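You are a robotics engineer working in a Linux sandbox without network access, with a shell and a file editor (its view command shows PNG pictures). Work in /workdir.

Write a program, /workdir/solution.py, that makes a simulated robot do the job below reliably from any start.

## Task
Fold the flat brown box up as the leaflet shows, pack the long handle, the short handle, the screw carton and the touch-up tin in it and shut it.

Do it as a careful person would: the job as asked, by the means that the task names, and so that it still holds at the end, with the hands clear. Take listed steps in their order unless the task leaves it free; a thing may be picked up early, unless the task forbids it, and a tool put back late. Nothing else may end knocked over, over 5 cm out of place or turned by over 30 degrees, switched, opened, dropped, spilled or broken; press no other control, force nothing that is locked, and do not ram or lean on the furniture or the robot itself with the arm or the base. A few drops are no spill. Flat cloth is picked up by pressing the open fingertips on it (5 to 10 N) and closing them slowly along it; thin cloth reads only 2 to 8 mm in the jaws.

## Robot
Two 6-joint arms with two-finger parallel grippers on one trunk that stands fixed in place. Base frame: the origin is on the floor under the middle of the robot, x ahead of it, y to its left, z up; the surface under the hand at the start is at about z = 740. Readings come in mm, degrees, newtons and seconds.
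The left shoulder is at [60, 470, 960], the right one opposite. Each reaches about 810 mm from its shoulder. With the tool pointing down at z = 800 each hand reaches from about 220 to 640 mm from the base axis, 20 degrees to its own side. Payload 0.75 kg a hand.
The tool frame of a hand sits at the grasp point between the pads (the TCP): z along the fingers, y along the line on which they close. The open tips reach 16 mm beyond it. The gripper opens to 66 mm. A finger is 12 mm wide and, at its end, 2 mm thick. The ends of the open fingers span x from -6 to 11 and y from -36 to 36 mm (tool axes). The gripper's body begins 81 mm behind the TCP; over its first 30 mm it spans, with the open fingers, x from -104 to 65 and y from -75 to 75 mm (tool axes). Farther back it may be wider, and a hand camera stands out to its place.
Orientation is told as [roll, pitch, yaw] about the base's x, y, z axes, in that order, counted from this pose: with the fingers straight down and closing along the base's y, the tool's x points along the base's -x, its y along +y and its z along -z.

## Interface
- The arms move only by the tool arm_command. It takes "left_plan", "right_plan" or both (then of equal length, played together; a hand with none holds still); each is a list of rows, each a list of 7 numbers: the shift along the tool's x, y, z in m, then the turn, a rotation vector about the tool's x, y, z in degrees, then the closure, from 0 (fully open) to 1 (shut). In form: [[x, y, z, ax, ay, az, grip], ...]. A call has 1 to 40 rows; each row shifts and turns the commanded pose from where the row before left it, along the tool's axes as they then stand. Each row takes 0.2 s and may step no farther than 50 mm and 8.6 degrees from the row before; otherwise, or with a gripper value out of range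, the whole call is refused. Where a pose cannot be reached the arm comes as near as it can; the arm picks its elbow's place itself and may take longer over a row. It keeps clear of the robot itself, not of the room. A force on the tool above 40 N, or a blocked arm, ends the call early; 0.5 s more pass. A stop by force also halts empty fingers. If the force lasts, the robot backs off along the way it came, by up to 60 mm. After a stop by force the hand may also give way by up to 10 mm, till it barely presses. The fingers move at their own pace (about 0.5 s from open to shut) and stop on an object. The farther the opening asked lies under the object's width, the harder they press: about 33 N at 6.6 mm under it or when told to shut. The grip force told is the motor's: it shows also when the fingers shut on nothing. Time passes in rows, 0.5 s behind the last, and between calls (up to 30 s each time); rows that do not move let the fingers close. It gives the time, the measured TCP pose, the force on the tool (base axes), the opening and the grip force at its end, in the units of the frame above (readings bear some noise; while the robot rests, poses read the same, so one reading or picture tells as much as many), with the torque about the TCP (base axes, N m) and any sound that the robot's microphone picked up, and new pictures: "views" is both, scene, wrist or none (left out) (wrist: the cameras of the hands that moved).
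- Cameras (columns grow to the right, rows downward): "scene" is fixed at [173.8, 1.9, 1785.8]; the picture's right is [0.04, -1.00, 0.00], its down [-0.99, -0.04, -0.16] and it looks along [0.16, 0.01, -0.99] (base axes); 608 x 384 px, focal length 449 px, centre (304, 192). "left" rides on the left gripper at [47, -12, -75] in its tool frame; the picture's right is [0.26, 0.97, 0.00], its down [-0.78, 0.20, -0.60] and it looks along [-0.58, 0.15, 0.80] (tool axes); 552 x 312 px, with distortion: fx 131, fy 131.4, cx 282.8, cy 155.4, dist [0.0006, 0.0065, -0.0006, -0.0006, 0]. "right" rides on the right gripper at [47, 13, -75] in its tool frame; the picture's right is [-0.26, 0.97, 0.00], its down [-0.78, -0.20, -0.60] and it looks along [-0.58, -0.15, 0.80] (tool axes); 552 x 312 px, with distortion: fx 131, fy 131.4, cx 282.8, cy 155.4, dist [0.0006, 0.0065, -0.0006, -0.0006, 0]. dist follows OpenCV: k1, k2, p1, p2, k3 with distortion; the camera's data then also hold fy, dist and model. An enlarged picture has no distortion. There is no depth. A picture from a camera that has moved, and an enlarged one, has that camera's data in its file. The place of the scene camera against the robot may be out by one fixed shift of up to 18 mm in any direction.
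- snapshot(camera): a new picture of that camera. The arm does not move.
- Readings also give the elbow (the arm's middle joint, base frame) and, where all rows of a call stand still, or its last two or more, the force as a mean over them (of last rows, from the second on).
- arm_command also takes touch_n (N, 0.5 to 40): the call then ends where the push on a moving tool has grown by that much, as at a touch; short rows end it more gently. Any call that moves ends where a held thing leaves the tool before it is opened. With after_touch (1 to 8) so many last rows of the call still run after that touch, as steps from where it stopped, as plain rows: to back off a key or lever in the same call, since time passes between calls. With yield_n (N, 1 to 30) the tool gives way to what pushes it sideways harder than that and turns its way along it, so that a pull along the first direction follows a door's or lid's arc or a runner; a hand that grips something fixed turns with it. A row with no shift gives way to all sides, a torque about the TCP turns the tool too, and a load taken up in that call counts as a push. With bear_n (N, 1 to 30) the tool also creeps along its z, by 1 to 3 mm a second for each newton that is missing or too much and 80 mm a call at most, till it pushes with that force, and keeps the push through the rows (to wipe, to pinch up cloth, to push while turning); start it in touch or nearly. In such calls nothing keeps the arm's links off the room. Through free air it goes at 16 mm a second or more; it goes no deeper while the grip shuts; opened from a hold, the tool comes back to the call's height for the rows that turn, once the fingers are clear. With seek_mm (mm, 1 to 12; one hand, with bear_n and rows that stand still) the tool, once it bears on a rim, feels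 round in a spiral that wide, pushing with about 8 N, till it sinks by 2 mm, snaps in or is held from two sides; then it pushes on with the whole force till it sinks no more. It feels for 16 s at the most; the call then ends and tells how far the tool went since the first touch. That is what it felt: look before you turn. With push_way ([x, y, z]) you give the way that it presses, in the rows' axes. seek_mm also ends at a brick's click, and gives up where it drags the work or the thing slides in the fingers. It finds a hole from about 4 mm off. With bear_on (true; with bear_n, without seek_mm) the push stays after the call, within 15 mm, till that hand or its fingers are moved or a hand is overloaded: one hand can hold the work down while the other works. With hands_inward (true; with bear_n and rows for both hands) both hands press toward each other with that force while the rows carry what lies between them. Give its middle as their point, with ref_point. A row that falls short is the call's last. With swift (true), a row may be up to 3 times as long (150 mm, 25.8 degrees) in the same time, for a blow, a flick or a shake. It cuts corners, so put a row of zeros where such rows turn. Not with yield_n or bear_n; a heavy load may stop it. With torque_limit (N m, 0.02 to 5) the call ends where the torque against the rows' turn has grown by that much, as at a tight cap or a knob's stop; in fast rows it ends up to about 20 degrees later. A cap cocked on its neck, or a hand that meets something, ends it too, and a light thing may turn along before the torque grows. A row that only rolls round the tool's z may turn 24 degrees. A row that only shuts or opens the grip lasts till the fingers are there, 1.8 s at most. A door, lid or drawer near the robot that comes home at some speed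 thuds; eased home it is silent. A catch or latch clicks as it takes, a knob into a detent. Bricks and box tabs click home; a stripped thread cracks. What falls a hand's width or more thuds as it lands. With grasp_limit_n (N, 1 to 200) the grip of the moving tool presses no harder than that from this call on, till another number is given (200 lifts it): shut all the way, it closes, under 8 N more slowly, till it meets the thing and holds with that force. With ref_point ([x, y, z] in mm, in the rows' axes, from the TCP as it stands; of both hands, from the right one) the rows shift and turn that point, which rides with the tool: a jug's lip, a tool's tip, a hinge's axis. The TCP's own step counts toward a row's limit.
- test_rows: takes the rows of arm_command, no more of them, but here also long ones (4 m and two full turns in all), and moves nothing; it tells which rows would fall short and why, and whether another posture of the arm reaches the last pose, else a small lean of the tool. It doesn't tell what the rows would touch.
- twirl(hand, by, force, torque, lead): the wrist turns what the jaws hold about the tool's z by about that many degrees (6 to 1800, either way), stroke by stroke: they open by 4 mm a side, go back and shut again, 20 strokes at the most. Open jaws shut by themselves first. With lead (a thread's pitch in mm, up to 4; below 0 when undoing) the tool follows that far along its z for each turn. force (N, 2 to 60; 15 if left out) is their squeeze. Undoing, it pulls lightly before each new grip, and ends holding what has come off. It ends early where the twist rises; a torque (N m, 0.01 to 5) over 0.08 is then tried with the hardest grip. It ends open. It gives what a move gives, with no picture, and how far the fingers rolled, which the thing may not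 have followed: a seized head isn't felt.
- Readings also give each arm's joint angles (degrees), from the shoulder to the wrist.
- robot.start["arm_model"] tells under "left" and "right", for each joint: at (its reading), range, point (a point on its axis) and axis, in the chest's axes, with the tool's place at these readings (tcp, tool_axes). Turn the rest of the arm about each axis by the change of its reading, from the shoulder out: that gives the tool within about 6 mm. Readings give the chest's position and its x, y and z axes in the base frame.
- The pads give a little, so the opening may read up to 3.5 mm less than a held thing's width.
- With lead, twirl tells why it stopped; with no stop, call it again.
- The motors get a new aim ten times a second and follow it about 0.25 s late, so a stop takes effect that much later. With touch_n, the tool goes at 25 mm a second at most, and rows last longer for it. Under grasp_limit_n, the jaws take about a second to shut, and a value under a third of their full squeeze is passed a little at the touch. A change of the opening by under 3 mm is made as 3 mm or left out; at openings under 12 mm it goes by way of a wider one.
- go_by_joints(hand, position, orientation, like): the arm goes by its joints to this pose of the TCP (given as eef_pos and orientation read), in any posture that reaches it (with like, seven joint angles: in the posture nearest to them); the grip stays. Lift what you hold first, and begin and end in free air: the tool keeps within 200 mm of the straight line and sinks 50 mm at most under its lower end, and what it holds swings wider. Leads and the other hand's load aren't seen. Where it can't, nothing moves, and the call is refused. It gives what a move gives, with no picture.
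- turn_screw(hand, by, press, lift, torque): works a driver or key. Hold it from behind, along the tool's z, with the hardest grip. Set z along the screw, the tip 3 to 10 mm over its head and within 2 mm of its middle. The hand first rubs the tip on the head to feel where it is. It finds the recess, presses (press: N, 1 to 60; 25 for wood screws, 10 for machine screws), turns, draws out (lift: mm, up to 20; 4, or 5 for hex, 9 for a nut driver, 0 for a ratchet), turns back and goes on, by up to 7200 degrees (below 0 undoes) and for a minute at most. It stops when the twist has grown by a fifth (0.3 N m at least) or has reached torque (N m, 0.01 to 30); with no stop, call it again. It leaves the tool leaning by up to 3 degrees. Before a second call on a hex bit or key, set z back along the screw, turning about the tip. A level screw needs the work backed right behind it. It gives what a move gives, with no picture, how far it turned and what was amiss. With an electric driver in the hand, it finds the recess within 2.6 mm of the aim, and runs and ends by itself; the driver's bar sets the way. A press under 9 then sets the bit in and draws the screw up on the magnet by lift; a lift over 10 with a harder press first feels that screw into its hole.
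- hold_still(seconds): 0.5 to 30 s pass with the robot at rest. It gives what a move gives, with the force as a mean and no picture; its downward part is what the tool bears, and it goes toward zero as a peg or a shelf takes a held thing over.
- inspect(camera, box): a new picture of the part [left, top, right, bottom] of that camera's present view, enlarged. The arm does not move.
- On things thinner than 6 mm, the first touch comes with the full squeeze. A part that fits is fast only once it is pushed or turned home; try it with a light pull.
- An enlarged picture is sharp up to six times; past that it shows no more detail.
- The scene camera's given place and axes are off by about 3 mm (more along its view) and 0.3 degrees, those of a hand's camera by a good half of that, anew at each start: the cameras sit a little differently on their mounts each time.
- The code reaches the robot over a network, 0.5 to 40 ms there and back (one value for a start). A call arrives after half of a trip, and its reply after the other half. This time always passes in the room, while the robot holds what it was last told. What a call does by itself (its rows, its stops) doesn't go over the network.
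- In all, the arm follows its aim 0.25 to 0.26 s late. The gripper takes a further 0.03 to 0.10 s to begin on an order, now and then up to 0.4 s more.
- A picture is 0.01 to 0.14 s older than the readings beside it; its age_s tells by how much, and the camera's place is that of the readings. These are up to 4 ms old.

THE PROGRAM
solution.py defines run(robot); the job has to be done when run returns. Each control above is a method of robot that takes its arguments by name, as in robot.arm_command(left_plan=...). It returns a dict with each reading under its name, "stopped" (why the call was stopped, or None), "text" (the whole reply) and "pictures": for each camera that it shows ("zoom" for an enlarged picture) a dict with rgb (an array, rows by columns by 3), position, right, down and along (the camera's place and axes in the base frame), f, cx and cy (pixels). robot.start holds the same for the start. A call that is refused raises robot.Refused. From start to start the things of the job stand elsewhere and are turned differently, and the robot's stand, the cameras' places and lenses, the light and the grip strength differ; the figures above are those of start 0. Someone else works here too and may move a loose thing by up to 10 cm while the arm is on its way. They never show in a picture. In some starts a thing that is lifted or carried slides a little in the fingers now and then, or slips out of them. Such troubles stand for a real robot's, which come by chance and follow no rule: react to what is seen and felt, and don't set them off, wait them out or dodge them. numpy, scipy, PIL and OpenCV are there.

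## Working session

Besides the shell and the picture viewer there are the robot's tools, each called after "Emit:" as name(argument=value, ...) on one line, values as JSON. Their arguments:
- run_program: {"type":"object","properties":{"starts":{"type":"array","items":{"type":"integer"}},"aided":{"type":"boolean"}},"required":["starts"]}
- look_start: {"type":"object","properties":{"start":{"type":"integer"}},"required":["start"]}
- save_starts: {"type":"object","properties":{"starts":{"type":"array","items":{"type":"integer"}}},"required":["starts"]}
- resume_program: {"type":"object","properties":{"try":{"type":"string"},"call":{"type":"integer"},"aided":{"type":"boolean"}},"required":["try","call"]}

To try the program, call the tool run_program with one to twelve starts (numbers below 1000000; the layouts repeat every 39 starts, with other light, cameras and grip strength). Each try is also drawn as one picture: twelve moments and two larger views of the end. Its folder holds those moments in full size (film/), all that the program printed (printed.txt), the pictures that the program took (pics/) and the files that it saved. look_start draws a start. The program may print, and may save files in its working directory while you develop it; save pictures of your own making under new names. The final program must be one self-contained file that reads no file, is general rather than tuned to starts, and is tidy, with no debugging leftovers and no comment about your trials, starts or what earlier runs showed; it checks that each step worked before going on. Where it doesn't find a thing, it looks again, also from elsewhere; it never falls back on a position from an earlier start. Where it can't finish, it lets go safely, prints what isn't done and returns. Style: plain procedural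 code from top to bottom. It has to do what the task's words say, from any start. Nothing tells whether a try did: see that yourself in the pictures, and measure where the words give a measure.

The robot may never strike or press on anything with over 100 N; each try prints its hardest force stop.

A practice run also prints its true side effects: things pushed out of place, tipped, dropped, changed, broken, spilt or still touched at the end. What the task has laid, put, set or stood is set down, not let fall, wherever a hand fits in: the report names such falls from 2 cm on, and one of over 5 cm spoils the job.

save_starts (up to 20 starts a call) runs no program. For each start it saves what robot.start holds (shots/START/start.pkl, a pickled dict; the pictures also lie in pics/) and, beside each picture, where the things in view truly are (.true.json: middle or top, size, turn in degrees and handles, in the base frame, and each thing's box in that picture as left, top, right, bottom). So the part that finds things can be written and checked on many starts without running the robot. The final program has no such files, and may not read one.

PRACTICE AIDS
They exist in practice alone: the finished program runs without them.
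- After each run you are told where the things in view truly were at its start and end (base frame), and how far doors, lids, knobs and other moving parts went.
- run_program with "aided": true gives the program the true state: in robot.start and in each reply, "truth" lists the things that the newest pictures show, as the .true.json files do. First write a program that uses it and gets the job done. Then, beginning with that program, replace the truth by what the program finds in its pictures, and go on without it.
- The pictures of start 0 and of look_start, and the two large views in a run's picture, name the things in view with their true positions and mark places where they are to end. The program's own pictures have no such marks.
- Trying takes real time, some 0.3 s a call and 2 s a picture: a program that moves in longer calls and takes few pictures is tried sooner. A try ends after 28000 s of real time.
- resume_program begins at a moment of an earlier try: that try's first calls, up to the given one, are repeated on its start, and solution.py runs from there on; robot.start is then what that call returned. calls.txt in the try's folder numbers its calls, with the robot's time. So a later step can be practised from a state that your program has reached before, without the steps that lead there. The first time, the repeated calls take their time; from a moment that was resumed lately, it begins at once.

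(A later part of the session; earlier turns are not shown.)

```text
truly, parts that move: flat brown box front wall turns from 90 (shut) to 0 (open) degrees: -0 at the start, -0 to 90.6 on the way, 89.4 at the end; flat brown box wall top turns from 90 (shut) to 0 (open) degrees: -0 at the start, -0 to 97.9 on the way, 86.5 at the end; flat brown box left front ear turns from 90 (shut) to 0 (open) degrees: -0 at the start, -26.2 to 158.8 on the way, 89.6 at the end; flat brown box inner wall turns from 90 (shut) to 0 (open) degrees: 0 at the start, 0 to 109.9 on the way, 92.6 at the end; flat brown box left side turns from 90 (shut) to 0 (open) degrees: 0 at the start, 0 to 147.7 on the way, 91.5 at the end; flat brown box right front ear turns from 90 (shut) to 0 (open) degrees: -0 at the start, -19.2 to 147 on the way, 89.6 at the end; flat brown box right side turns from 90 (shut) to 0 (open) degrees: 0 at the start, 0 to 145.2 on the way, 89.7 at the end; flat brown box back wall turns from 90 (shut) to 0 (open) degrees: -0 at the start, -5.8 to 90.8 on the way, 88 at the end
The box is folded, packed and shut.

start 258: the program ran to its end; ended at 1055 s after 470 calls; force stops 0; side effects: none; picture: runs/107_start258/film.png
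truly, at the start (base frame, mm): flat brown box middle [407.0, 173.0, 741.0], turned 22.0 degrees; long handle middle [417.0, -127.0, 748.0], turned 146.0 degrees; flat brown box inside top [407.0, 175.0, 743.0], turned 22.0 degrees; short handle middle [409.0, -273.0, 748.0], turned 8.0 degrees; screw carton middle [264.0, -201.0, 750.0], turned 20.0 degrees; touch-up tin middle [541.0, -144.0, 751.0], turned 104.0 degrees; flat brown box left side middle [291.0, 126.0, 741.0], turned to 0.0 degrees (shut 90.0, open 0.0); flat brown box left front ear middle [335.0, 17.0, 741.0], turned to -0.0 degrees (shut 90.0, open 0.0); flat brown box front wall middle [451.0, 66.0, 741.0], turned to -0.0 degrees (shut 90.0, open 0.0); flat brown box wall top middle [461.0, 41.0, 741.0], turned to -0.0 degrees (shut 90.0, open 0.0); flat brown box inner wall middle [471.0, 16.0, 741.0], turned to 0.0 degrees (shut 90.0, open 0.0); flat brown box left back ear middle [248.0, 233.0, 741.0], turned to 0.0 degrees (shut 90.0, open 0.0); flat brown box back wall middle [364.0, 281.0, 741.0], turned to -0.0 degrees (shut 90.0, open 0.0); flat brown box right side middle [524.0, 221.0, 741.0], turned to 0.0 degrees (shut 90.0, open 0.0); flat brown box right front ear middle [568.0, 112.0, 741.0], turned to -0.0 degrees (shut 90.0, open 0.0); flat brown box right back ear middle [480.0, 327.0, 741.0], turned to 0.0 degrees (shut 90.0, open 0.0)
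truly, at the end (base frame, mm): flat brown box middle [394.0, -67.0, 741.0], turned -4.0 degrees; flat brown box inside top [394.0, -66.0, 743.0], turned -4.0 degrees; flat brown box wall top middle [387.0, -156.0, 790.0], turned to 86.1 degrees (shut 90.0, open 0.0); flat brown box front wall middle [387.0, -159.0, 766.0], turned to 89.4 degrees (shut 90.0, open 0.0); flat brown box lid flap middle [388.0, -148.0, 770.0], turned to 87.7 degrees (shut 90.0, open 0.0); flat brown box inner wall middle [387.0, -152.0, 766.0], turned to 93.0 degrees (shut 90.0, open 0.0); flat brown box lid middle [394.0, -61.0, 789.0], turned to 92.0 degrees (shut 90.0, open 0.0); flat brown box right lid wing middle [488.0, -71.0, 771.0], turned to 98.0 degrees (shut 90.0, open 0.0); flat brown box right side middle [495.0, -75.0, 766.0], turned to 89.6 degrees (shut 90.0, open 0.0); flat brown box left lid wing middle [298.0, -57.0, 771.0], turned to 92.7 degrees (shut 90.0, open 0.0); flat brown box left side middle [293.0, -60.0, 766.0], turned to 91.5 degrees (shut 90.0, open 0.0); flat brown box back wall middle [401.0, 25.0, 766.0], turned to 88.0 degrees (shut 90.0, open 0.0); flat brown box left back ear middle [326.0, 23.0, 765.0], turned to 96.6 degrees (shut 90.0, open 0.0); flat brown box right back ear middle [475.0, 13.0, 766.0], turned to 94.6 degrees (shut 90.0, open 0.0); leaflet middle [702.0, 85.0, 873.0], turned -86.0 degrees; packed carton middle [765.0, -352.0, 890.0], turned -95.0 degrees
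truly, parts that move: flat brown box left side turns from 90 (shut) to 0 (open) degrees: 0 at the start, 0 to 147.1 on the way, 91.5 at the end; flat brown box left front ear turns from 90 (shut) to 0 (open) degrees: -0 at the start, -24.4 to 159.4 on the way, 89.6 at the end; flat brown box front wall turns from 90 (shut) to 0 (open) degrees: -0 at the start, -0 to 90.6 on the way, 89.4 at the end; flat brown box wall top turns from 90 (shut) to 0 (open) degrees: -0 at the start, -0 to 96 on the way, 86.1 at the end; flat brown box inner wall turns from 90 (shut) to 0 (open) degrees: 0 at the start, 0 to 110.1 on the way, 93 at the end; flat brown box left back ear turns from 90 (shut) to 0 (open) degrees: 0 at the start, -24.7 to 172 on the way, 96.6 at the end; flat brown box back wall turns from 90 (shut) to 0 (open) degrees: -0 at the start, -8.1 to 90.8 on the way, 88 at the end; flat brown box right side turns from 90 (shut) to 0 (open) degrees: 0 at the start, 0 to 159.8 on the way, 89.6 at the end
crease_sideways: stopped in row 13 (right hand): the held thing left the tool; the commanded pose is now the measured one
The box is folded, packed and shut.

start 259: the program ran to its end; ended at 1045 s after 444 calls; force stops 0; side effects: none; picture: runs/107_start259/film.png
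truly, at the start (base frame, mm): flat brown box middle [417.0, 227.0, 741.0], turned -16.0 degrees; long handle middle [321.0, -147.0, 748.0], turned 75.0 degrees; flat brown box inside top [417.0, 229.0, 743.0], turned -16.0 degrees; short handle middle [445.0, -88.0, 748.0], turned -141.0 degrees; screw carton middle [577.0, -134.0, 750.0], turned -175.0 degrees; touch-up tin middle [428.0, -287.0, 751.0], turned 18.0 degrees; flat brown box inner wall middle [371.0, 63.0, 741.0], turned to 0.0 degrees (shut 90.0, open 0.0); flat brown box front wall middle [385.0, 115.0, 741.0], turned to -0.0 degrees (shut 90.0, open 0.0); flat brown box wall top middle [378.0, 89.0, 741.0], turned to -0.0 degrees (shut 90.0, open 0.0); flat brown box left front ear middle [264.0, 148.0, 741.0], turned to -0.0 degrees (shut 90.0, open 0.0); flat brown box right front ear middle [506.0, 80.0, 741.0], turned to -0.0 degrees (shut 90.0, open 0.0); flat brown box left side middle [296.0, 261.0, 741.0], turned to 0.0 degrees (shut 90.0, open 0.0); flat brown box right side middle [537.0, 193.0, 741.0], turned to 0.0 degrees (shut 90.0, open 0.0); flat brown box back wall middle [448.0, 338.0, 741.0], turned to -0.0 degrees (shut 90.0, open 0.0); flat brown box left back ear middle [327.0, 372.0, 741.0], turned to 0.0 degrees (shut 90.0, open 0.0); flat brown box right back ear middle [568.0, 304.0, 741.0], turned to 0.0 degrees (shut 90.0, open 0.0)
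truly, at the end (base frame, mm): flat brown box middle [401.0, -77.0, 741.0], turned -3.0 degrees; long handle middle [403.0, -28.0, 751.0], turned 177.0 degrees; flat brown box inside top [401.0, -75.0, 743.0], turned -3.0 degrees; flat brown box wall top middle [397.0, -165.0, 790.0], turned to 85.5 degrees (shut 90.0, open 0.0); flat brown box front wall middle [397.0, -169.0, 766.0], turned to 89.4 degrees (shut 90.0, open 0.0); flat brown box lid flap middle [398.0, -158.0, 768.0], turned to 87.9 degrees (shut 90.0, open 0.0); flat brown box inner wall middle [397.0, -162.0, 766.0], turned to 93.6 degrees (shut 90.0, open 0.0); flat brown box lid middle [402.0, -71.0, 789.0], turned to 92.0 degrees (shut 90.0, open 0.0); flat brown box right lid wing middle [496.0, -78.0, 770.0], turned to 98.1 degrees (shut 90.0, open 0.0); flat brown box right side middle [503.0, -82.0, 766.0], turned to 89.7 degrees (shut 90.0, open 0.0); flat brown box left lid wing middle [306.0, -69.0, 770.0], turned to 92.8 degrees (shut 90.0, open 0.0); flat brown box left side middle [301.0, -72.0, 766.0], turned to 91.5 degrees (shut 90.0, open 0.0); flat brown box back wall middle [406.0, 15.0, 766.0], turned to 88.5 degrees (shut 90.0, open 0.0); flat brown box left back ear middle [331.0, 11.0, 765.0], turned to 97.9 degrees (shut 90.0, open 0.0); flat brown box right back ear middle [480.0, 4.0, 766.0], turned to 97.9 degrees (shut 90.0, open 0.0); leaflet middle [756.0, 146.0, 873.0], turned -83.0 degrees
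truly, parts that move: flat brown box inner wall turns from 90 (shut) to 0 (open) degrees: 0 at the start, 0 to 109.4 on the way, 93.6 at the end; flat brown box front wall turns from 90 (shut) to 0 (open) degrees: -0 at the start, -0 to 90.6 on the way, 89.4 at the end; flat brown box wall top turns from 90 (shut) to 0 (open) degrees: -0 at the start, -0 to 96.6 on the way, 85.5 at the end; flat brown box left front ear turns from 90 (shut) to 0 (open) degrees: -0 at the start, -26.5 to 154.3 on the way, 89.6 at the end; flat brown box right front ear turns from 90 (shut) to 0 (open) degrees: -0 at the start, -19.9 to 146.1 on the way, 89.6 at the end; flat brown box left side turns from 90 (shut) to 0 (open) degrees: 0 at the start, 0 to 147.8 on the way, 91.5 at the end; flat brown box right side turns from 90 (shut) to 0 (open) degrees: 0 at the start, 0 to 145.4 on the way, 89.7 at the end; flat brown box back wall turns from 90 (shut) to 0 (open) degrees: -0 at the start, -0 to 90.8 on the way, 88.5 at the end
The box is folded, packed and shut.

start 260: the program ran to its end; ended at 1059 s after 466 calls; force stops 0; side effects: none; picture: runs/107_start260/film.png
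truly, at the start (base frame, mm): flat brown box middle [256.0, 125.0, 741.0], turned -2.0 degrees; long handle middle [452.0, -326.0, 748.0], turned -159.0 degrees; flat brown box inside top [256.0, 126.0, 743.0], turned -2.0 degrees; short handle middle [360.0, -191.0, 748.0], turned -96.0 degrees; screw carton middle [224.0, -145.0, 750.0], turned -151.0 degrees; touch-up tin middle [263.0, -356.0, 751.0], turned 106.0 degrees; flat brown box wall top middle [251.0, -18.0, 741.0], turned to -0.0 degrees (shut 90.0, open 0.0); flat brown box inner wall middle [250.0, -45.0, 741.0], turned to 0.0 degrees (shut 90.0, open 0.0); flat brown box front wall middle [252.0, 9.0, 741.0], turned to -0.0 degrees (shut 90.0, open 0.0); flat brown box right front ear middle [378.0, 3.0, 741.0], turned to -0.0 degrees (shut 90.0, open 0.0); flat brown box right side middle [382.0, 120.0, 741.0], turned to 0.0 degrees (shut 90.0, open 0.0); flat brown box back wall middle [260.0, 240.0, 741.0], turned to -0.0 degrees (shut 90.0, open 0.0); flat brown box right back ear middle [385.0, 236.0, 741.0], turned to 0.0 degrees (shut 90.0, open 0.0); packed carton middle [715.0, -352.0, 890.0], turned -95.0 degrees; flat brown box lid middle [264.0, 351.0, 741.0], turned to 0.0 degrees (shut 90.0, open 0.0); leaflet middle [654.0, 191.0, 873.0], turned -91.0 degrees
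truly, at the end (base frame, mm): flat brown box middle [395.0, -64.0, 741.0], turned -3.0 degrees; flat brown box inside top [395.0, -62.0, 743.0], turned -3.0 degrees; flat brown box wall top middle [391.0, -152.0, 790.0], turned to 86.7 degrees (shut 90.0, open 0.0); flat brown box front wall middle [391.0, -156.0, 766.0], turned to 89.4 degrees (shut 90.0, open 0.0); flat brown box lid flap middle [391.0, -144.0, 770.0], turned to 87.7 degrees (shut 90.0, open 0.0); flat brown box inner wall middle [391.0, -149.0, 766.0], turned to 92.5 degrees (shut 90.0, open 0.0); flat brown box lid middle [396.0, -57.0, 789.0], turned to 92.0 degrees (shut 90.0, open 0.0); flat brown box right lid wing middle [490.0, -65.0, 771.0], turned to 97.9 degrees (shut 90.0, open 0.0); flat brown box right side middle [497.0, -69.0, 766.0], turned to 89.6 degrees (shut 90.0, open 0.0); flat brown box left lid wing middle [299.0, -56.0, 771.0], turned to 92.3 degrees (shut 90.0, open 0.0); flat brown box left side middle [295.0, -59.0, 766.0], turned to 91.5 degrees (shut 90.0, open 0.0); leaflet middle [655.0, 190.0, 873.0], turned -91.0 degrees; flat brown box back wall middle [400.0, 28.0, 766.0], turned to 88.0 degrees (shut 90.0, open 0.0); flat brown box left back ear middle [326.0, 25.0, 765.0], turned to 96.2 degrees (shut 90.0, open 0.0); flat brown box right back ear middle [474.0, 18.0, 766.0], turned to 94.5 degrees (shut 90.0, open 0.0); packed carton middle [715.0, -352.0, 890.0], turned -95.0 degrees
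truly, parts that move: flat brown box wall top turns from 90 (shut) to 0 (open) degrees: -0 at the start, -0 to 95.4 on the way, 86.7 at the end; flat brown box inner wall turns from 90 (shut) to 0 (open) degrees: 0 at the start, 0 to 110 on the way, 92.5 at the end; flat brown box front wall turns from 90 (shut) to 0 (open) degrees: -0 at the start, -0 to 90.6 on the way, 89.4 at the end; flat brown box right front ear turns from 90 (shut) to 0 (open) degrees: -0 at the start, -19.2 to 146 on the way, 89.6 at the end; flat brown box right side turns from 90 (shut) to 0 (open) degrees: 0 at the start, 0 to 145.1 on the way, 89.6 at the end; flat brown box back wall turns from 90 (shut) to 0 (open) degrees: -0 at the start, -3.2 to 90.7 on the way, 88 at the end; flat brown box right back ear turns from 90 (shut) to 0 (open) degrees: 0 at the start, -19.4 to 172 on the way, 94.5 at the end; flat brown box lid turns from 90 (shut) to 0 (open) degrees: 0 at the start, -1.4 to 92 on the way, 92 at the end
The box is folded, packed and shut.

start 261: the program ran to its end; ended at 1001 s after 433 calls; force stops 0; side effects: none; picture: runs/107_start261/film.png
truly, at the start (base frame, mm): flat brown box middle [371.0, 148.0, 741.0], turned 7.0 degrees; long handle middle [557.0, -128.0, 748.0], turned 176.0 degrees; flat brown box inside top [371.0, 149.0, 743.0], turned 7.0 degrees; short handle middle [368.0, -127.0, 748.0], turned 27.0 degrees; screw carton middle [304.0, -224.0, 750.0], turned 141.0 degrees; touch-up tin middle [507.0, -63.0, 751.0], turned -155.0 degrees; flat brown box inner wall middle [391.0, -21.0, 741.0], turned to 0.0 degrees (shut 90.0, open 0.0); flat brown box wall top middle [388.0, 6.0, 741.0], turned to -0.0 degrees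 (shut 90.0, open 0.0); flat brown box front wall middle [385.0, 33.0, 741.0], turned to -0.0 degrees (shut 90.0, open 0.0); flat brown box left front ear middle [260.0, 16.0, 741.0], turned to -0.0 degrees (shut 90.0, open 0.0); flat brown box left side middle [247.0, 133.0, 741.0], turned to 0.0 degrees (shut 90.0, open 0.0); flat brown box right front ear middle [510.0, 46.0, 741.0], turned to -0.0 degrees (shut 90.0, open 0.0); flat brown box back wall middle [358.0, 263.0, 741.0], turned to -0.0 degrees (shut 90.0, open 0.0); flat brown box left back ear middle [233.0, 247.0, 741.0], turned to 0.0 degrees (shut 90.0, open 0.0); flat brown box right side middle [496.0, 162.0, 741.0], turned to 0.0 degrees (shut 90.0, open 0.0); flat brown box right back ear middle [482.0, 277.0, 741.0], turned to 0.0 degrees (shut 90.0, open 0.0)
truly, at the end (base frame, mm): flat brown box middle [402.0, -64.0, 741.0], turned -3.0 degrees; flat brown box inside top [402.0, -62.0, 743.0], turned -3.0 degrees; flat brown box wall top middle [398.0, -152.0, 790.0], turned to 85.2 degrees (shut 90.0, open 0.0); flat brown box front wall middle [398.0, -156.0, 766.0], turned to 89.4 degrees (shut 90.0, open 0.0); flat brown box inner wall middle [398.0, -149.0, 767.0], turned to 93.9 degrees (shut 90.0, open 0.0); flat brown box lid flap middle [398.0, -144.0, 767.0], turned to 87.0 degrees (shut 90.0, open 0.0); flat brown box lid middle [402.0, -57.0, 788.0], turned to 92.8 degrees (shut 90.0, open 0.0); flat brown box right lid wing middle [496.0, -65.0, 769.0], turned to 98.0 degrees (shut 90.0, open 0.0); flat brown box right side middle [503.0, -69.0, 766.0], turned to 89.7 degrees (shut 90.0, open 0.0); flat brown box left lid wing middle [306.0, -56.0, 769.0], turned to 93.0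 degrees (shut 90.0, open 0.0); flat brown box left side middle [301.0, -59.0, 766.0], turned to 91.6 degrees (shut 90.0, open 0.0); flat brown box back wall middle [406.0, 28.0, 766.0], turned to 88.2 degrees (shut 90.0, open 0.0); flat brown box left back ear middle [332.0, 25.0, 765.0], turned to 96.5 degrees (shut 90.0, open 0.0); flat brown box right back ear middle [480.0, 18.0, 766.0], turned to 95.5 degrees (shut 90.0, open 0.0); leaflet middle [719.0, 267.0, 873.0], turned -81.0 degrees; packed carton middle [815.0, -302.0, 890.0], turned -95.0 degrees
truly, parts that move: flat brown box inner wall turns from 90 (shut) to 0 (open) degrees: 0 at the start, 0 to 109.8 on the way, 93.9 at the end; flat brown box wall top turns from 90 (shut) to 0 (open) degrees: -0 at the start, -0 to 94.9 on the way, 85.2 at the end; flat brown box front wall turns from 90 (shut) to 0 (open) degrees: -0 at the start, -0 to 90.6 on the way, 89.4 at the end; flat brown box left front ear turns from 90 (shut) to 0 (open) degrees: -0 at the start, -27.8 to 155.4 on the way, 89.6 at the end; flat brown box left side turns from 90 (shut) to 0 (open) degrees: 0 at the start, 0 to 148.5 on the way, 91.6 at the end; flat brown box right front ear turns from 90 (shut) to 0 (open) degrees: -0 at the start, -27.3 to 144.6 on the way, 89.6 at the end; flat brown box back wall turns from 90 (shut) to 0 (open) degrees: -0 at the start, -1.8 to 90.7 on the way, 88.2 at the end; flat brown box left back ear turns from 90 (shut) to 0 (open) degrees: 0 at the start, -27.9 to 172 on the way, 96.5 at the end
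The box is folded, packed and shut.

start 262: the program ran to its end; ended at 1107 s after 471 calls; force stops 0; side effects: none; picture: runs/107_start262/film.png
truly, at the start (base frame, mm): flat brown box middle [407.0, 261.0, 741.0], turned 27.0 degrees; long handle middle [375.0, -19.0, 748.0], turned -51.0 degrees; flat brown box inside top [406.0, 262.0, 743.0], turned 27.0 degrees; short handle middle [509.0, -121.0, 748.0], turned 19.0 degrees; screw carton middle [258.0, -82.0, 750.0], turned -16.0 degrees; touch-up tin middle [359.0, -249.0, 751.0], turned 127.0 degrees; flat brown box front wall middle [460.0, 158.0, 741.0], turned to -0.0 degrees (shut 90.0, open 0.0); flat brown box left side middle [295.0, 203.0, 741.0], turned to 0.0 degrees (shut 90.0, open 0.0); flat brown box back wall middle [354.0, 364.0, 741.0], turned to -0.0 degrees (shut 90.0, open 0.0); flat brown box wall top middle [472.0, 133.0, 741.0], turned to -0.0 degrees (shut 90.0, open 0.0); flat brown box right side middle [519.0, 318.0, 741.0], turned to 0.0 degrees (shut 90.0, open 0.0); flat brown box left front ear middle [349.0, 99.0, 741.0], turned to -0.0 degrees (shut 90.0, open 0.0); flat brown box inner wall middle [485.0, 109.0, 741.0], turned to 0.0 degrees (shut 90.0, open 0.0); flat brown box left back ear middle [243.0, 306.0, 741.0], turned to 0.0 degrees (shut 90.0, open 0.0); flat brown box right front ear middle [572.0, 213.0, 741.0], turned to -0.0 degrees (shut 90.0, open 0.0); flat brown box right back ear middle [466.0, 420.0, 741.0], turned to 0.0 degrees (shut 90.0, open 0.0)
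truly, at the end (base frame, mm): flat brown box middle [406.0, -62.0, 741.0], turned -3.0 degrees; flat brown box inside top [407.0, -60.0, 743.0], turned -3.0 degrees; flat brown box wall top middle [401.0, -151.0, 790.0], turned to 84.8 degrees (shut 90.0, open 0.0); flat brown box front wall middle [401.0, -154.0, 766.0], turned to 89.4 degrees (shut 90.0, open 0.0); flat brown box lid flap middle [402.0, -143.0, 770.0], turned to 87.8 degrees (shut 90.0, open 0.0); flat brown box inner wall middle [402.0, -147.0, 767.0], turned to 94.3 degrees (shut 90.0, open 0.0); flat brown box lid middle [407.0, -56.0, 790.0], turned to 91.9 degrees (shut 90.0, open 0.0); flat brown box right lid wing middle [501.0, -64.0, 771.0], turned to 98.2 degrees (shut 90.0, open 0.0); flat brown box right side middle [508.0, -68.0, 766.0], turned to 89.6 degrees (shut 90.0, open 0.0); flat brown box left lid wing middle [311.0, -53.0, 771.0], turned to 93.2 degrees (shut 90.0, open 0.0); flat brown box left side middle [306.0, -57.0, 766.0], turned to 91.5 degrees (shut 90.0, open 0.0); flat brown box back wall middle [412.0, 30.0, 766.0], turned to 88.0 degrees (shut 90.0, open 0.0); flat brown box left back ear middle [337.0, 27.0, 765.0], turned to 96.5 degrees (shut 90.0, open 0.0); flat brown box right back ear middle [486.0, 20.0, 766.0], turned to 94.2 degrees (shut 90.0, open 0.0); leaflet middle [712.0, 163.0, 873.0], turned -99.0 degrees; packed carton middle [765.0, -252.0, 890.0], turned -95.0 degrees
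truly, parts that move: flat brown box front wall turns from 90 (shut) to 0 (open) degrees: -0 at the start, -0 to 90.6 on the way, 89.4 at the end; flat brown box left side turns from 90 (shut) to 0 (open) degrees: 0 at the start, 0 to 148.8 on the way, 91.5 at the end; flat brown box back wall turns from 90 (shut) to 0 (open) degrees: -0 at the start, -2 to 90.8 on the way, 88 at the end; flat brown box wall top turns from 90 (shut) to 0 (open) degrees: -0 at the start, -0 to 91.4 on the way, 84.8 at the end; flat brown box right side turns from 90 (shut) to 0 (open) degrees: 0 at the start, 0 to 144.9 on the way, 89.6 at the end; flat brown box left front ear turns from 90 (shut) to 0 (open) degrees: -0 at the start, -28.4 to 156.7 on the way, 89.6 at the end; flat brown box inner wall turns from 90 (shut) to 0 (open) degrees: 0 at the start, 0 to 109.3 on the way, 94.3 at the end; flat brown box left back ear turns from 90 (shut) to 0 (open) degrees: 0 at the start, -28.6 to 172 on the way, 96.5 at the end
Moving the short handle: the short handle is not where it was
The box is folded, packed and shut.

start 263: the program ran to its end; ended at 1068 s after 462 calls; force stops 0; side effects: none; picture: runs/107_start263/film.png
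truly, at the start (base frame, mm): flat brown box middle [333.0, 310.0, 741.0], turned -17.0 degrees; long handle middle [246.0, -39.0, 748.0], turned -84.0 degrees; flat brown box inside top [334.0, 312.0, 743.0], turned -17.0 degrees; short handle middle [522.0, -10.0, 748.0], turned 49.0 degrees; screw carton middle [363.0, -202.0, 750.0], turned -46.0 degrees; touch-up tin middle [405.0, 20.0, 751.0], turned -82.0 degrees; flat brown box back wall middle [367.0, 421.0, 741.0], turned to -0.0 degrees (shut 90.0, open 0.0); flat brown box right side middle [454.0, 274.0, 741.0], turned to 0.0 degrees (shut 90.0, open 0.0); flat brown box right back ear middle [487.0, 384.0, 741.0], turned to 0.0 degrees (shut 90.0, open 0.0); flat brown box left side middle [213.0, 347.0, 741.0], turned to 0.0 degrees (shut 90.0, open 0.0); flat brown box front wall middle [300.0, 199.0, 741.0], turned to -0.0 degrees (shut 90.0, open 0.0); flat brown box left back ear middle [247.0, 457.0, 741.0], turned to 0.0 degrees (shut 90.0, open 0.0); flat brown box lid middle [399.0, 527.0, 741.0], turned to 0.0 degrees (shut 90.0, open 0.0); flat brown box right front ear middle [419.0, 161.0, 741.0], turned to -0.0 degrees (shut 90.0, open 0.0); flat brown box wall top middle [292.0, 173.0, 741.0], turned to -0.0 degrees (shut 90.0, open 0.0); flat brown box right lid wing middle [511.0, 496.0, 741.0], turned to 0.0 degrees (shut 90.0, open 0.0)
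truly, at the end (base frame, mm): flat brown box middle [398.0, -70.0, 741.0], turned -4.0 degrees; long handle middle [402.0, -19.0, 751.0], turned 177.0 degrees; flat brown box inside top [398.0, -68.0, 743.0], turned -4.0 degrees; flat brown box wall top middle [392.0, -158.0, 790.0], turned to 81.8 degrees (shut 90.0, open 0.0); flat brown box lid flap middle [393.0, -150.0, 770.0], turned to 88.0 degrees (shut 90.0, open 0.0); flat brown box front wall middle [392.0, -162.0, 766.0], turned to 89.5 degrees (shut 90.0, open 0.0); flat brown box inner wall middle [392.0, -155.0, 767.0], turned to 97.3 degrees (shut 90.0, open 0.0); flat brown box lid middle [398.0, -63.0, 790.0], turned to 91.7 degrees (shut 90.0, open 0.0); flat brown box right lid wing middle [492.0, -72.0, 771.0], turned to 97.8 degrees (shut 90.0, open 0.0); flat brown box right side middle [499.0, -76.0, 766.0], turned to 89.6 degrees (shut 90.0, open 0.0); flat brown box left lid wing middle [302.0, -61.0, 771.0], turned to 92.3 degrees (shut 90.0, open 0.0); flat brown box left side middle [297.0, -64.0, 766.0], turned to 91.5 degrees (shut 90.0, open 0.0); leaflet middle [669.0, 285.0, 873.0], turned -89.0 degrees; flat brown box back wall middle [403.0, 22.0, 766.0], turned to 88.1 degrees (shut 90.0, open 0.0); packed carton middle [715.0, -202.0, 890.0], turned -95.0 degrees; flat brown box left back ear middle [329.0, 19.0, 765.0], turned to 97.1 degrees (shut 90.0, open 0.0)
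truly, parts that move: flat brown box back wall turns from 90 (shut) to 0 (open) degrees: -0 at the start, -0 to 90.8 on the way, 88.1 at the end; flat brown box right side turns from 90 (shut) to 0 (open) degrees: 0 at the start, 0 to 146.8 on the way, 89.6 at the end; flat brown box right back ear turns from 90 (shut) to 0 (open) degrees: 0 at the start, -27.9 to 172 on the way, 95.2 at the end; flat brown box left side turns from 90 (shut) to 0 (open) degrees: 0 at the start, 0 to 149 on the way, 91.5 at the end; flat brown box front wall turns from 90 (shut) to 0 (open) degrees: -0 at the start, -0 to 90.6 on the way, 89.5 at the end; flat brown box left back ear turns from 90 (shut) to 0 (open) degrees: 0 at the start, -29.1 to 172 on the way, 97.1 at the end; flat brown box lid turns from 90 (shut) to 0 (open) degrees: 0 at the start, -1.9 to 91.7 on the way, 91.7 at the end; flat brown box right front ear turns from 90 (shut) to 0 (open) degrees: -0 at the start, -27.9 to 146.4 on the way, 89.6 at the end
The box is folded, packed and shut.

start 264: the program ran to its end; ended at 1040 s after 490 calls; force stops 0; side effects: none; picture: runs/107_start264/film.png
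truly, at the start (base frame, mm): flat brown box middle [293.0, 48.0, 741.0], turned 15.0 degrees; long handle middle [273.0, -244.0, 748.0], turned -29.0 degrees; flat brown box inside top [292.0, 49.0, 743.0], turned 15.0 degrees; short handle middle [238.0, -406.0, 748.0], turned -68.0 degrees; screw carton middle [538.0, -191.0, 750.0], turned -106.0 degrees; touch-up tin middle [426.0, -278.0, 751.0], turned 77.0 degrees; flat brown box front wall middle [323.0, -64.0, 741.0], turned to -0.0 degrees (shut 90.0, open 0.0); flat brown box wall top middle [330.0, -91.0, 741.0], turned to -0.0 degrees (shut 90.0, open 0.0); flat brown box left side middle [171.0, 15.0, 741.0], turned to 0.0 degrees (shut 90.0, open 0.0); flat brown box inner wall middle [337.0, -117.0, 741.0], turned to 0.0 degrees (shut 90.0, open 0.0); flat brown box left front ear middle [202.0, -98.0, 741.0], turned to -0.0 degrees (shut 90.0, open 0.0); flat brown box right side middle [414.0, 80.0, 741.0], turned to 0.0 degrees (shut 90.0, open 0.0); flat brown box back wall middle [263.0, 159.0, 741.0], turned to -0.0 degrees (shut 90.0, open 0.0); flat brown box right front ear middle [444.0, -33.0, 741.0], turned to -0.0 degrees (shut 90.0, open 0.0); flat brown box right back ear middle [384.0, 191.0, 741.0], turned to 0.0 degrees (shut 90.0, open 0.0); flat brown box lid middle [234.0, 266.0, 741.0], turned to 0.0 degrees (shut 90.0, open 0.0)
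truly, at the end (base frame, mm): flat brown box middle [397.0, -72.0, 741.0], turned -2.0 degrees; flat brown box inside top [397.0, -70.0, 743.0], turned -2.0 degrees; screw carton middle [375.0, -116.0, 753.0], turned -2.0 degrees; flat brown box wall top middle [394.0, -160.0, 790.0], turned to 85.7 degrees (shut 90.0, open 0.0); flat brown box front wall middle [394.0, -163.0, 766.0], turned to 89.4 degrees (shut 90.0, open 0.0); flat brown box inner wall middle [394.0, -156.0, 766.0], turned to 93.4 degrees (shut 90.0, open 0.0); flat brown box lid flap middle [394.0, -152.0, 768.0], turned to 87.1 degrees (shut 90.0, open 0.0); flat brown box lid middle [397.0, -65.0, 789.0], turned to 92.7 degrees (shut 90.0, open 0.0); flat brown box right lid wing middle [492.0, -71.0, 770.0], turned to 98.0 degrees (shut 90.0, open 0.0); flat brown box right side middle [499.0, -75.0, 766.0], turned to 89.7 degrees (shut 90.0, open 0.0); flat brown box left lid wing middle [302.0, -65.0, 770.0], turned to 93.7 degrees (shut 90.0, open 0.0); flat brown box left side middle [296.0, -68.0, 766.0], turned to 91.4 degrees (shut 90.0, open 0.0); flat brown box back wall middle [401.0, 21.0, 766.0], turned to 87.9 degrees (shut 90.0, open 0.0); leaflet middle [644.0, 97.0, 873.0], turned -94.0 degrees; flat brown box left back ear middle [326.0, 17.0, 765.0], turned to 95.1 degrees (shut 90.0, open 0.0); flat brown box right back ear middle [475.0, 12.0, 766.0], turned to 93.4 degrees (shut 90.0, open 0.0)
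truly, parts that move: flat brown box front wall turns from 90 (shut) to 0 (open) degrees: -0 at the start, -0 to 90.6 on the way, 89.4 at the end; flat brown box wall top turns from 90 (shut) to 0 (open) degrees: -0 at the start, -0 to 97.7 on the way, 85.7 at the end; flat brown box left side turns from 90 (shut) to 0 (open) degrees: 0 at the start, 0 to 148.4 on the way, 91.4 at the end; flat brown box inner wall turns from 90 (shut) to 0 (open) degrees: 0 at the start, 0 to 109.4 on the way, 93.4 at the end; flat brown box left front ear turns from 90 (shut) to 0 (open) degrees: -0 at the start, -27.8 to 154.8 on the way, 89.6 at the end; flat brown box right side turns from 90 (shut) to 0 (open) degrees: 0 at the start, 0 to 146.1 on the way, 89.7 at the end; flat brown box back wall turns from 90 (shut) to 0 (open) degrees: -0 at the start, -4.5 to 90.7 on the way, 87.9 at the end; flat brown box right front ear turns from 90 (shut) to 0 (open) degrees: -0 at the start, -21.6 to 149.6 on the way, 89.6 at the end
Moving the screw carton: the jaws did not close on the screw carton
The box is folded, packed and shut.

start 265: the program ran to its end; ended at 1082 s after 471 calls; force stops 0; side effects: none; picture: runs/107_start265/film.png
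truly, at the start (base frame, mm): flat brown box middle [311.0, 235.0, 741.0], turned 0.0 degrees; long handle middle [474.0, -26.0, 748.0], turned -2.0 degrees; flat brown box inside top [311.0, 236.0, 743.0], turned 0.0 degrees; short handle middle [582.0, -174.0, 748.0], turned -110.0 degrees; screw carton middle [405.0, -183.0, 750.0], turned 180.0 degrees; touch-up tin middle [296.0, -71.0, 751.0], turned 44.0 degrees; flat brown box right front ear middle [435.0, 116.0, 741.0], turned to -0.0 degrees (shut 90.0, open 0.0); flat brown box front wall middle [310.0, 119.0, 741.0], turned to -0.0 degrees (shut 90.0, open 0.0); flat brown box wall top middle [310.0, 91.0, 741.0], turned to -0.0 degrees (shut 90.0, open 0.0); flat brown box right side middle [436.0, 234.0, 741.0], turned to 0.0 degrees (shut 90.0, open 0.0); flat brown box inner wall middle [309.0, 64.0, 741.0], turned to 0.0 degrees (shut 90.0, open 0.0); flat brown box right back ear middle [437.0, 349.0, 741.0], turned to 0.0 degrees (shut 90.0, open 0.0); flat brown box left front ear middle [184.0, 118.0, 741.0], turned to -0.0 degrees (shut 90.0, open 0.0); leaflet middle [661.0, 240.0, 873.0], turned -90.0 degrees; flat brown box back wall middle [311.0, 350.0, 741.0], turned to -0.0 degrees (shut 90.0, open 0.0); flat brown box left side middle [185.0, 235.0, 741.0], turned to 0.0 degrees (shut 90.0, open 0.0)
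truly, at the end (base frame, mm): flat brown box middle [391.0, -56.0, 741.0], turned -1.0 degrees; flat brown box inside top [391.0, -55.0, 743.0], turned -1.0 degrees; flat brown box wall top middle [390.0, -145.0, 790.0], turned to 87.2 degrees (shut 90.0, open 0.0); flat brown box front wall middle [390.0, -148.0, 766.0], turned to 89.4 degrees (shut 90.0, open 0.0); flat brown box lid flap middle [390.0, -137.0, 770.0], turned to 87.6 degrees (shut 90.0, open 0.0); flat brown box inner wall middle [390.0, -141.0, 766.0], turned to 91.9 degrees (shut 90.0, open 0.0); flat brown box lid middle [391.0, -50.0, 789.0], turned to 92.1 degrees (shut 90.0, open 0.0); flat brown box right lid wing middle [486.0, -54.0, 771.0], turned to 97.9 degrees (shut 90.0, open 0.0); flat brown box right side middle [493.0, -58.0, 766.0], turned to 89.6 degrees (shut 90.0, open 0.0); flat brown box left lid wing middle [295.0, -51.0, 771.0], turned to 93.4 degrees (shut 90.0, open 0.0); flat brown box left side middle [290.0, -55.0, 766.0], turned to 91.5 degrees (shut 90.0, open 0.0); leaflet middle [661.0, 240.0, 873.0], turned -90.0 degrees; flat brown box back wall middle [393.0, 36.0, 766.0], turned to 87.9 degrees (shut 90.0, open 0.0); flat brown box left back ear middle [319.0, 30.0, 765.0], turned to 95.8 degrees (shut 90.0, open 0.0); flat brown box right back ear middle [467.0, 29.0, 766.0], turned to 94.3 degrees (shut 90.0, open 0.0); packed carton middle [765.0, -252.0, 890.0], turned -95.0 degrees
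truly, parts that move: flat brown box right front ear turns from 90 (shut) to 0 (open) degrees: -0 at the start, -16.2 to 146.3 on the way, 89.6 at the end; flat brown box front wall turns from 90 (shut) to 0 (open) degrees: -0 at the start, -0.1 to 90.6 on the way, 89.4 at the end; flat brown box wall top turns from 90 (shut) to 0 (open) degrees: -0 at the start, -0 to 96.3 on the way, 87.2 at the end; flat brown box right side turns from 90 (shut) to 0 (open) degrees: 0 at the start, 0 to 143.8 on the way, 89.6 at the end; flat brown box inner wall turns from 90 (shut) to 0 (open) degrees: 0 at the start, 0 to 110 on the way, 91.9 at the end; flat brown box right back ear turns from 90 (shut) to 0 (open) degrees: 0 at the start, -16.4 to 172 on the way, 94.3 at the end; flat brown box left front ear turns from 90 (shut) to 0 (open) degrees: -0 at the start, -24.3 to 155.2 on the way, 89.6 at the end; flat brown box back wall turns from 90 (shut) to 0 (open) degrees: -0 at the start, -0.6 to 90.7 on the way, 87.9 at the end
The box was moved while the short handle was on its way.
The box is folded, packed and shut.

start 266: the program ran to its end; ended at 1037 s after 451 calls; force stops 0; side effects: none; picture: runs/107_start266/film.png
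truly, at the start (base frame, mm): flat brown box middle [392.0, 114.0, 741.0], turned 11.0 degrees; long handle middle [288.0, -247.0, 748.0], turned 5.0 degrees; flat brown box inside top [391.0, 115.0, 743.0], turned 11.0 degrees; short handle middle [437.0, -276.0, 748.0], turned -146.0 degrees; screw carton middle [235.0, -69.0, 750.0], turned -8.0 degrees; touch-up tin middle [401.0, -180.0, 751.0], turned 54.0 degrees; flat brown box left side middle [268.0, 90.0, 741.0], turned to 0.0 degrees (shut 90.0, open 0.0); flat brown box front wall middle [413.0, 0.0, 741.0], turned to -0.0 degrees (shut 90.0, open 0.0); flat brown box left front ear middle [290.0, -25.0, 741.0], turned to -0.0 degrees (shut 90.0, open 0.0); flat brown box wall top middle [418.0, -27.0, 741.0], turned to -0.0 degrees (shut 90.0, open 0.0); flat brown box inner wall middle [423.0, -53.0, 741.0], turned to 0.0 degrees (shut 90.0, open 0.0); flat brown box back wall middle [370.0, 228.0, 741.0], turned to -0.0 degrees (shut 90.0, open 0.0); flat brown box left back ear middle [247.0, 204.0, 741.0], turned to 0.0 degrees (shut 90.0, open 0.0); flat brown box right side middle [515.0, 137.0, 741.0], turned to 0.0 degrees (shut 90.0, open 0.0); flat brown box right front ear middle [537.0, 22.0, 741.0], turned to -0.0 degrees (shut 90.0, open 0.0); flat brown box right back ear middle [493.0, 250.0, 741.0], turned to 0.0 degrees (shut 90.0, open 0.0)
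truly, at the end (base frame, mm): flat brown box middle [403.0, -53.0, 741.0], turned -3.0 degrees; flat brown box inside top [403.0, -51.0, 743.0], turned -3.0 degrees; flat brown box wall top middle [399.0, -141.0, 790.0], turned to 85.4 degrees (shut 90.0, open 0.0); flat brown box front wall middle [398.0, -144.0, 766.0], turned to 89.4 degrees (shut 90.0, open 0.0); flat brown box lid flap middle [399.0, -133.0, 769.0], turned to 87.5 degrees (shut 90.0, open 0.0); flat brown box inner wall middle [399.0, -137.0, 766.0], turned to 93.7 degrees (shut 90.0, open 0.0); flat brown box lid middle [403.0, -46.0, 789.0], turned to 92.3 degrees (shut 90.0, open 0.0); flat brown box right lid wing middle [497.0, -54.0, 771.0], turned to 98.0 degrees (shut 90.0, open 0.0); flat brown box right side middle [504.0, -57.0, 766.0], turned to 89.6 degrees (shut 90.0, open 0.0); flat brown box left lid wing middle [307.0, -44.0, 770.0], turned to 92.3 degrees (shut 90.0, open 0.0); flat brown box left side middle [302.0, -48.0, 766.0], turned to 91.5 degrees (shut 90.0, open 0.0); flat brown box back wall middle [407.0, 40.0, 766.0], turned to 87.9 degrees (shut 90.0, open 0.0); flat brown box left back ear middle [333.0, 36.0, 765.0], turned to 95.6 degrees (shut 90.0, open 0.0); flat brown box right back ear middle [482.0, 30.0, 766.0], turned to 94.1 degrees (shut 90.0, open 0.0); packed carton middle [715.0, -402.0, 890.0], turned -95.0 degrees; leaflet middle [665.0, 13.0, 873.0], turned -92.0 degrees
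truly, parts that move: flat brown box left side turns from 90 (shut) to 0 (open) degrees: 0 at the start, 0 to 148.2 on the way, 91.5 at the end; flat brown box front wall turns from 90 (shut) to 0 (open) degrees: -0 at the start, -0 to 90.6 on the way, 89.4 at the end; flat brown box left front ear turns from 90 (shut) to 0 (open) degrees: -0 at the start, -27.4 to 159.6 on the way, 89.6 at the end; flat brown box wall top turns from 90 (shut) to 0 (open) degrees: -0 at the start, -0 to 91.7 on the way, 85.4 at the end; flat brown box inner wall turns from 90 (shut) to 0 (open) degrees: 0 at the start, 0 to 110.2 on the way, 93.7 at the end; flat brown box back wall turns from 90 (shut) to 0 (open) degrees: -0 at the start, -3.8 to 90.7 on the way, 87.9 at the end; flat brown box left back ear turns from 90 (shut) to 0 (open) degrees: 0 at the start, -27.7 to 172 on the way, 95.6 at the end; flat brown box right side turns from 90 (shut) to 0 (open) degrees: 0 at the start, 0 to 145.3 on the way, 89.6 at the end
Moving the screw carton: the jaws did not close on the screw carton
The box is folded, packed and shut.
```

```bash
cd /workdir; ls runs/107_start255; ls runs/107_start255/pics | head -70 | tr '\n' ' '; sed -n 1,60p runs/107_start255/calls.txt | cut -c1-140; cat dev/showsurvey.py; cat dev/partlib.py
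```

```text
calls.txt
film
film.png
pics
printed.txt
solution.py
000_left.json 000_left.png 000_right.json 000_right.png 000_scene.json 000_scene.png 005_zoom.json 005_zoom.png 007_zoom.json 007_zoom.png 008_left.json 008_left.png 010_left.json 010_left.png 011_left.json 011_left.png 013_left.json 013_left.png 014_left.json 014_left.png 015_left.json 015_left.png 017_zoom.json 017_zoom.png 018_left.json 018_left.png 021_right.json 021_right.png 022_right.json 022_right.png 024_right.json 024_right.png 025_right.json 025_right.png 027_right.json 027_right.png 028_right.json 028_right.png 029_zoom.json 029_zoom.png 030_right.json 030_right.png 035_zoom.json 035_zoom.png 036_zoom.json 036_zoom.png 039_zoom.json 039_zoom.png 040_zoom.json 040_zoom.png 042_zoom.json 042_zoom.png 045_zoom.json 045_zoom.png 048_zoom.json 048_zoom.png 053_zoom.json 053_zoom.png 066_zoom.json 066_zoom.png 083_zoom.json 083_zoom.png 084_zoom.json 084_zoom.png 085_zoom.json 085_zoom.png 087_zoom.json 087_zoom.png 088_zoom.json 088_zoom.png 1 2.6 s go_by_joints
2 4.8 s go_by_joints
3 6.1 s arm_command
4 6.1 s inspect
5 8.7 s arm_command
6 8.7 s inspect
7 11.9 s arm_command
8 14.2 s arm_command
9 17.8 s arm_command
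10 19.9 s arm_command
11 22.5 s arm_command
12 24.4 s arm_command
13 24.5 s inspect
14 27.1 s arm_command
15 30.6 s arm_command
16 34.2 s arm_command
17 36.5 s arm_command
18 40.1 s arm_command
19 42.2 s arm_command
20 44.8 s arm_command
21 46.7 s arm_command
22 46.8 s inspect
23 49.3 s arm_command
24 54.9 s arm_command
25 55.6 s arm_command
26 55.6 s inspect
27 58.4 s inspect
28 60.2 s arm_command
29 60.2 s inspect
30 60.5 s inspect
31 62.9 s arm_command
32 62.9 s inspect
33 70.0 s arm_command
34 70.0 s inspect
35 78.3 s arm_command
36 78.3 s inspect
37 84.6 s test_rows
38 84.6 s test_rows
39 88.1 s arm_command
40 88.2 s inspect
41 91.9 s arm_command
42 94.5 s arm_command
43 95.6 s arm_command
44 99.2 s arm_command
45 101.1 s arm_command
46 103.7 s arm_command
47 104.1 s test_rows
48 104.1 s test_rows
49 109.3 s arm_command
50 109.3 s inspect
51 113.7 s arm_command
52 116.3 s arm_command
53 117.4 s arm_command
54 123.4 s arm_command
55 125.3 s arm_command
56 127.9 s arm_command
57 128.8 s arm_command
58 129.8 s arm_command
59 131.1 s arm_command
60 132.4 s arm_command
"showsurvey.py run call name: the survey's pictures and maps round a part"
import sys,pickle; sys.path.insert(0,'/workdir/dev')
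from harness import *
import cv2
m=load_main(); run=sys.argv[1]; n=int(sys.argv[2]); name=sys.argv[3]
D=pickle.load(open(f'/workdir/runs/{run}/data.pkl','rb')); r=[x for x in D if x['n']==n and x['kind']=='survey'][0]
m.box.update(r['before']); t=r['T'][name]; place=np.array([*t['centre'][:2],t['yaw']]); tiles=[]
V=m.without_box([m.map_of(*s) for s in r['shots']])
for (pic,R,eye),v in zip(r['shots'],V):
    x,y=(place[:2]-m.CORNER).astype(int)
    crop=lambda g:cv2.resize(np.pad(g,((125,125),(125,125),(0,0)))[y:y+250,x:x+250],(300,300))
    im=m.on_table(pic['rgb'],pic,R,eye); row=[crop(im),crop(np.clip(im*3.,0,255).astype(np.uint8))]
    for key in ('thing',):
        g=np.dstack([128+127*np.clip(v[key],-1,1)]*3).astype(np.uint8)
        cv2.drawContours(g,cv2.findContours(m.footprint(m.part_at(name,place),0,eye).astype(np.uint8),cv2.RETR_LIST,cv2.CHAIN_APPROX_NONE)[0],-1,(255,0,0),1); row.append(crop(g))
    tiles.append(np.vstack(row))
cv2.imwrite('/workdir/dev/refit.png',np.hstack(tiles)[...,::-1])
for k in ():
    print(k,[np.round(x,2) for x in m.fit_part(name,V[:k],m.near(place,25))],[np.round(x,2) for x in m.fit_part(name,V[:k],m.GRID[...,0]<720)],place)
"stored surveys and close looks, replayed through a given build"
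import sys,glob,pickle,os; sys.path.insert(0,'/workdir/dev')
from harness import *
import cv2
def replay_view(m,shot,arms,hand='right'):
    pic,R,eye=shot; cam='scene' if eye[2]>1400 else hand; m.arms.update(arms)
    m.close_up=lambda *a:pic; m.camera_pose=lambda c:(R,eye); m.read_joints=lambda h:None
    if cam!='scene':
        rot=R@arms[cam]['camera axes'].T; m.true_pose=lambda h,j:(eye-rot@arms[cam]['camera'],rot)
    return m.view(cam,None)
def records(run):
    D=pickle.load(open(f'runs/{run}/data.pkl','rb')); cks=sorted(int(p.split('ck')[-1][:-4]) for p in glob.glob(f'runs/{run}/ck*.pkl'))
    for i,r in enumerate(D):
        if r['kind'] in('survey','look_at_part'):
            n=max(c for c in cks if c<=r['n']); ck=pickle.load(open(f'runs/{run}/ck{n}.pkl','rb'))
            if isinstance(ck['packed'],dict): yield dict(r,arms=ck['arms'],packed=ck['packed'],believed=ck['parts'],bias=ck['state'].get('bias',np.zeros(3)))
def truth(r,n): return np.array([*r['T'][n]['centre'][:2],r['T'][n]['yaw']])
def show(m,r,place,name=None,keys=('thing',),size=250):
    V=m.without_box([replay_view(m,s,r['arms']) for s in r['shots']]); tiles=[]
    for (pic,R,eye),v in zip(r['shots'],V):
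        x,y=(np.array(place[:2])-m.CORNER).astype(int)
        crop=lambda g:cv2.resize(np.pad(g,((100,100),(100,100),(0,0)))[y:y+200,x:x+200],(size,size))
        row=[crop(np.clip(m.on_table(pic['rgb'],pic,R,eye)*1.8,0,255).astype(np.uint8))]
        for key in keys:
            g=np.dstack([128+127*np.clip(v[key],-1,1)]*3).astype(np.uint8)
            if name: cv2.drawContours(g,cv2.findContours(m.footprint(m.part_at(name,place),0,eye).astype(np.uint8),cv2.RETR_LIST,cv2.CHAIN_APPROX_NONE)[0],-1,(255,0,0),1)
            row.append(crop(g))
        tiles.append(np.vstack(row))
    return tiles
def montage(m,cases,width=8,size=200):
    tiles=[]
    for run,n,place,name in cases:
        r=[r for r in records(run) if r['n']==n][0]; m.box.update(r['before'])
        tiles+=show(m,r,truth(r,name) if place is None else place,name,size=size)[:4]
    tiles+=[tiles[0]*0]*(-len(tiles)%width)
    cv2.imwrite('/workdir/dev/refit.png',np.vstack([np.hstack(tiles[i:i+width]) for i in range(0,len(tiles),width)])[...,::-1])
```

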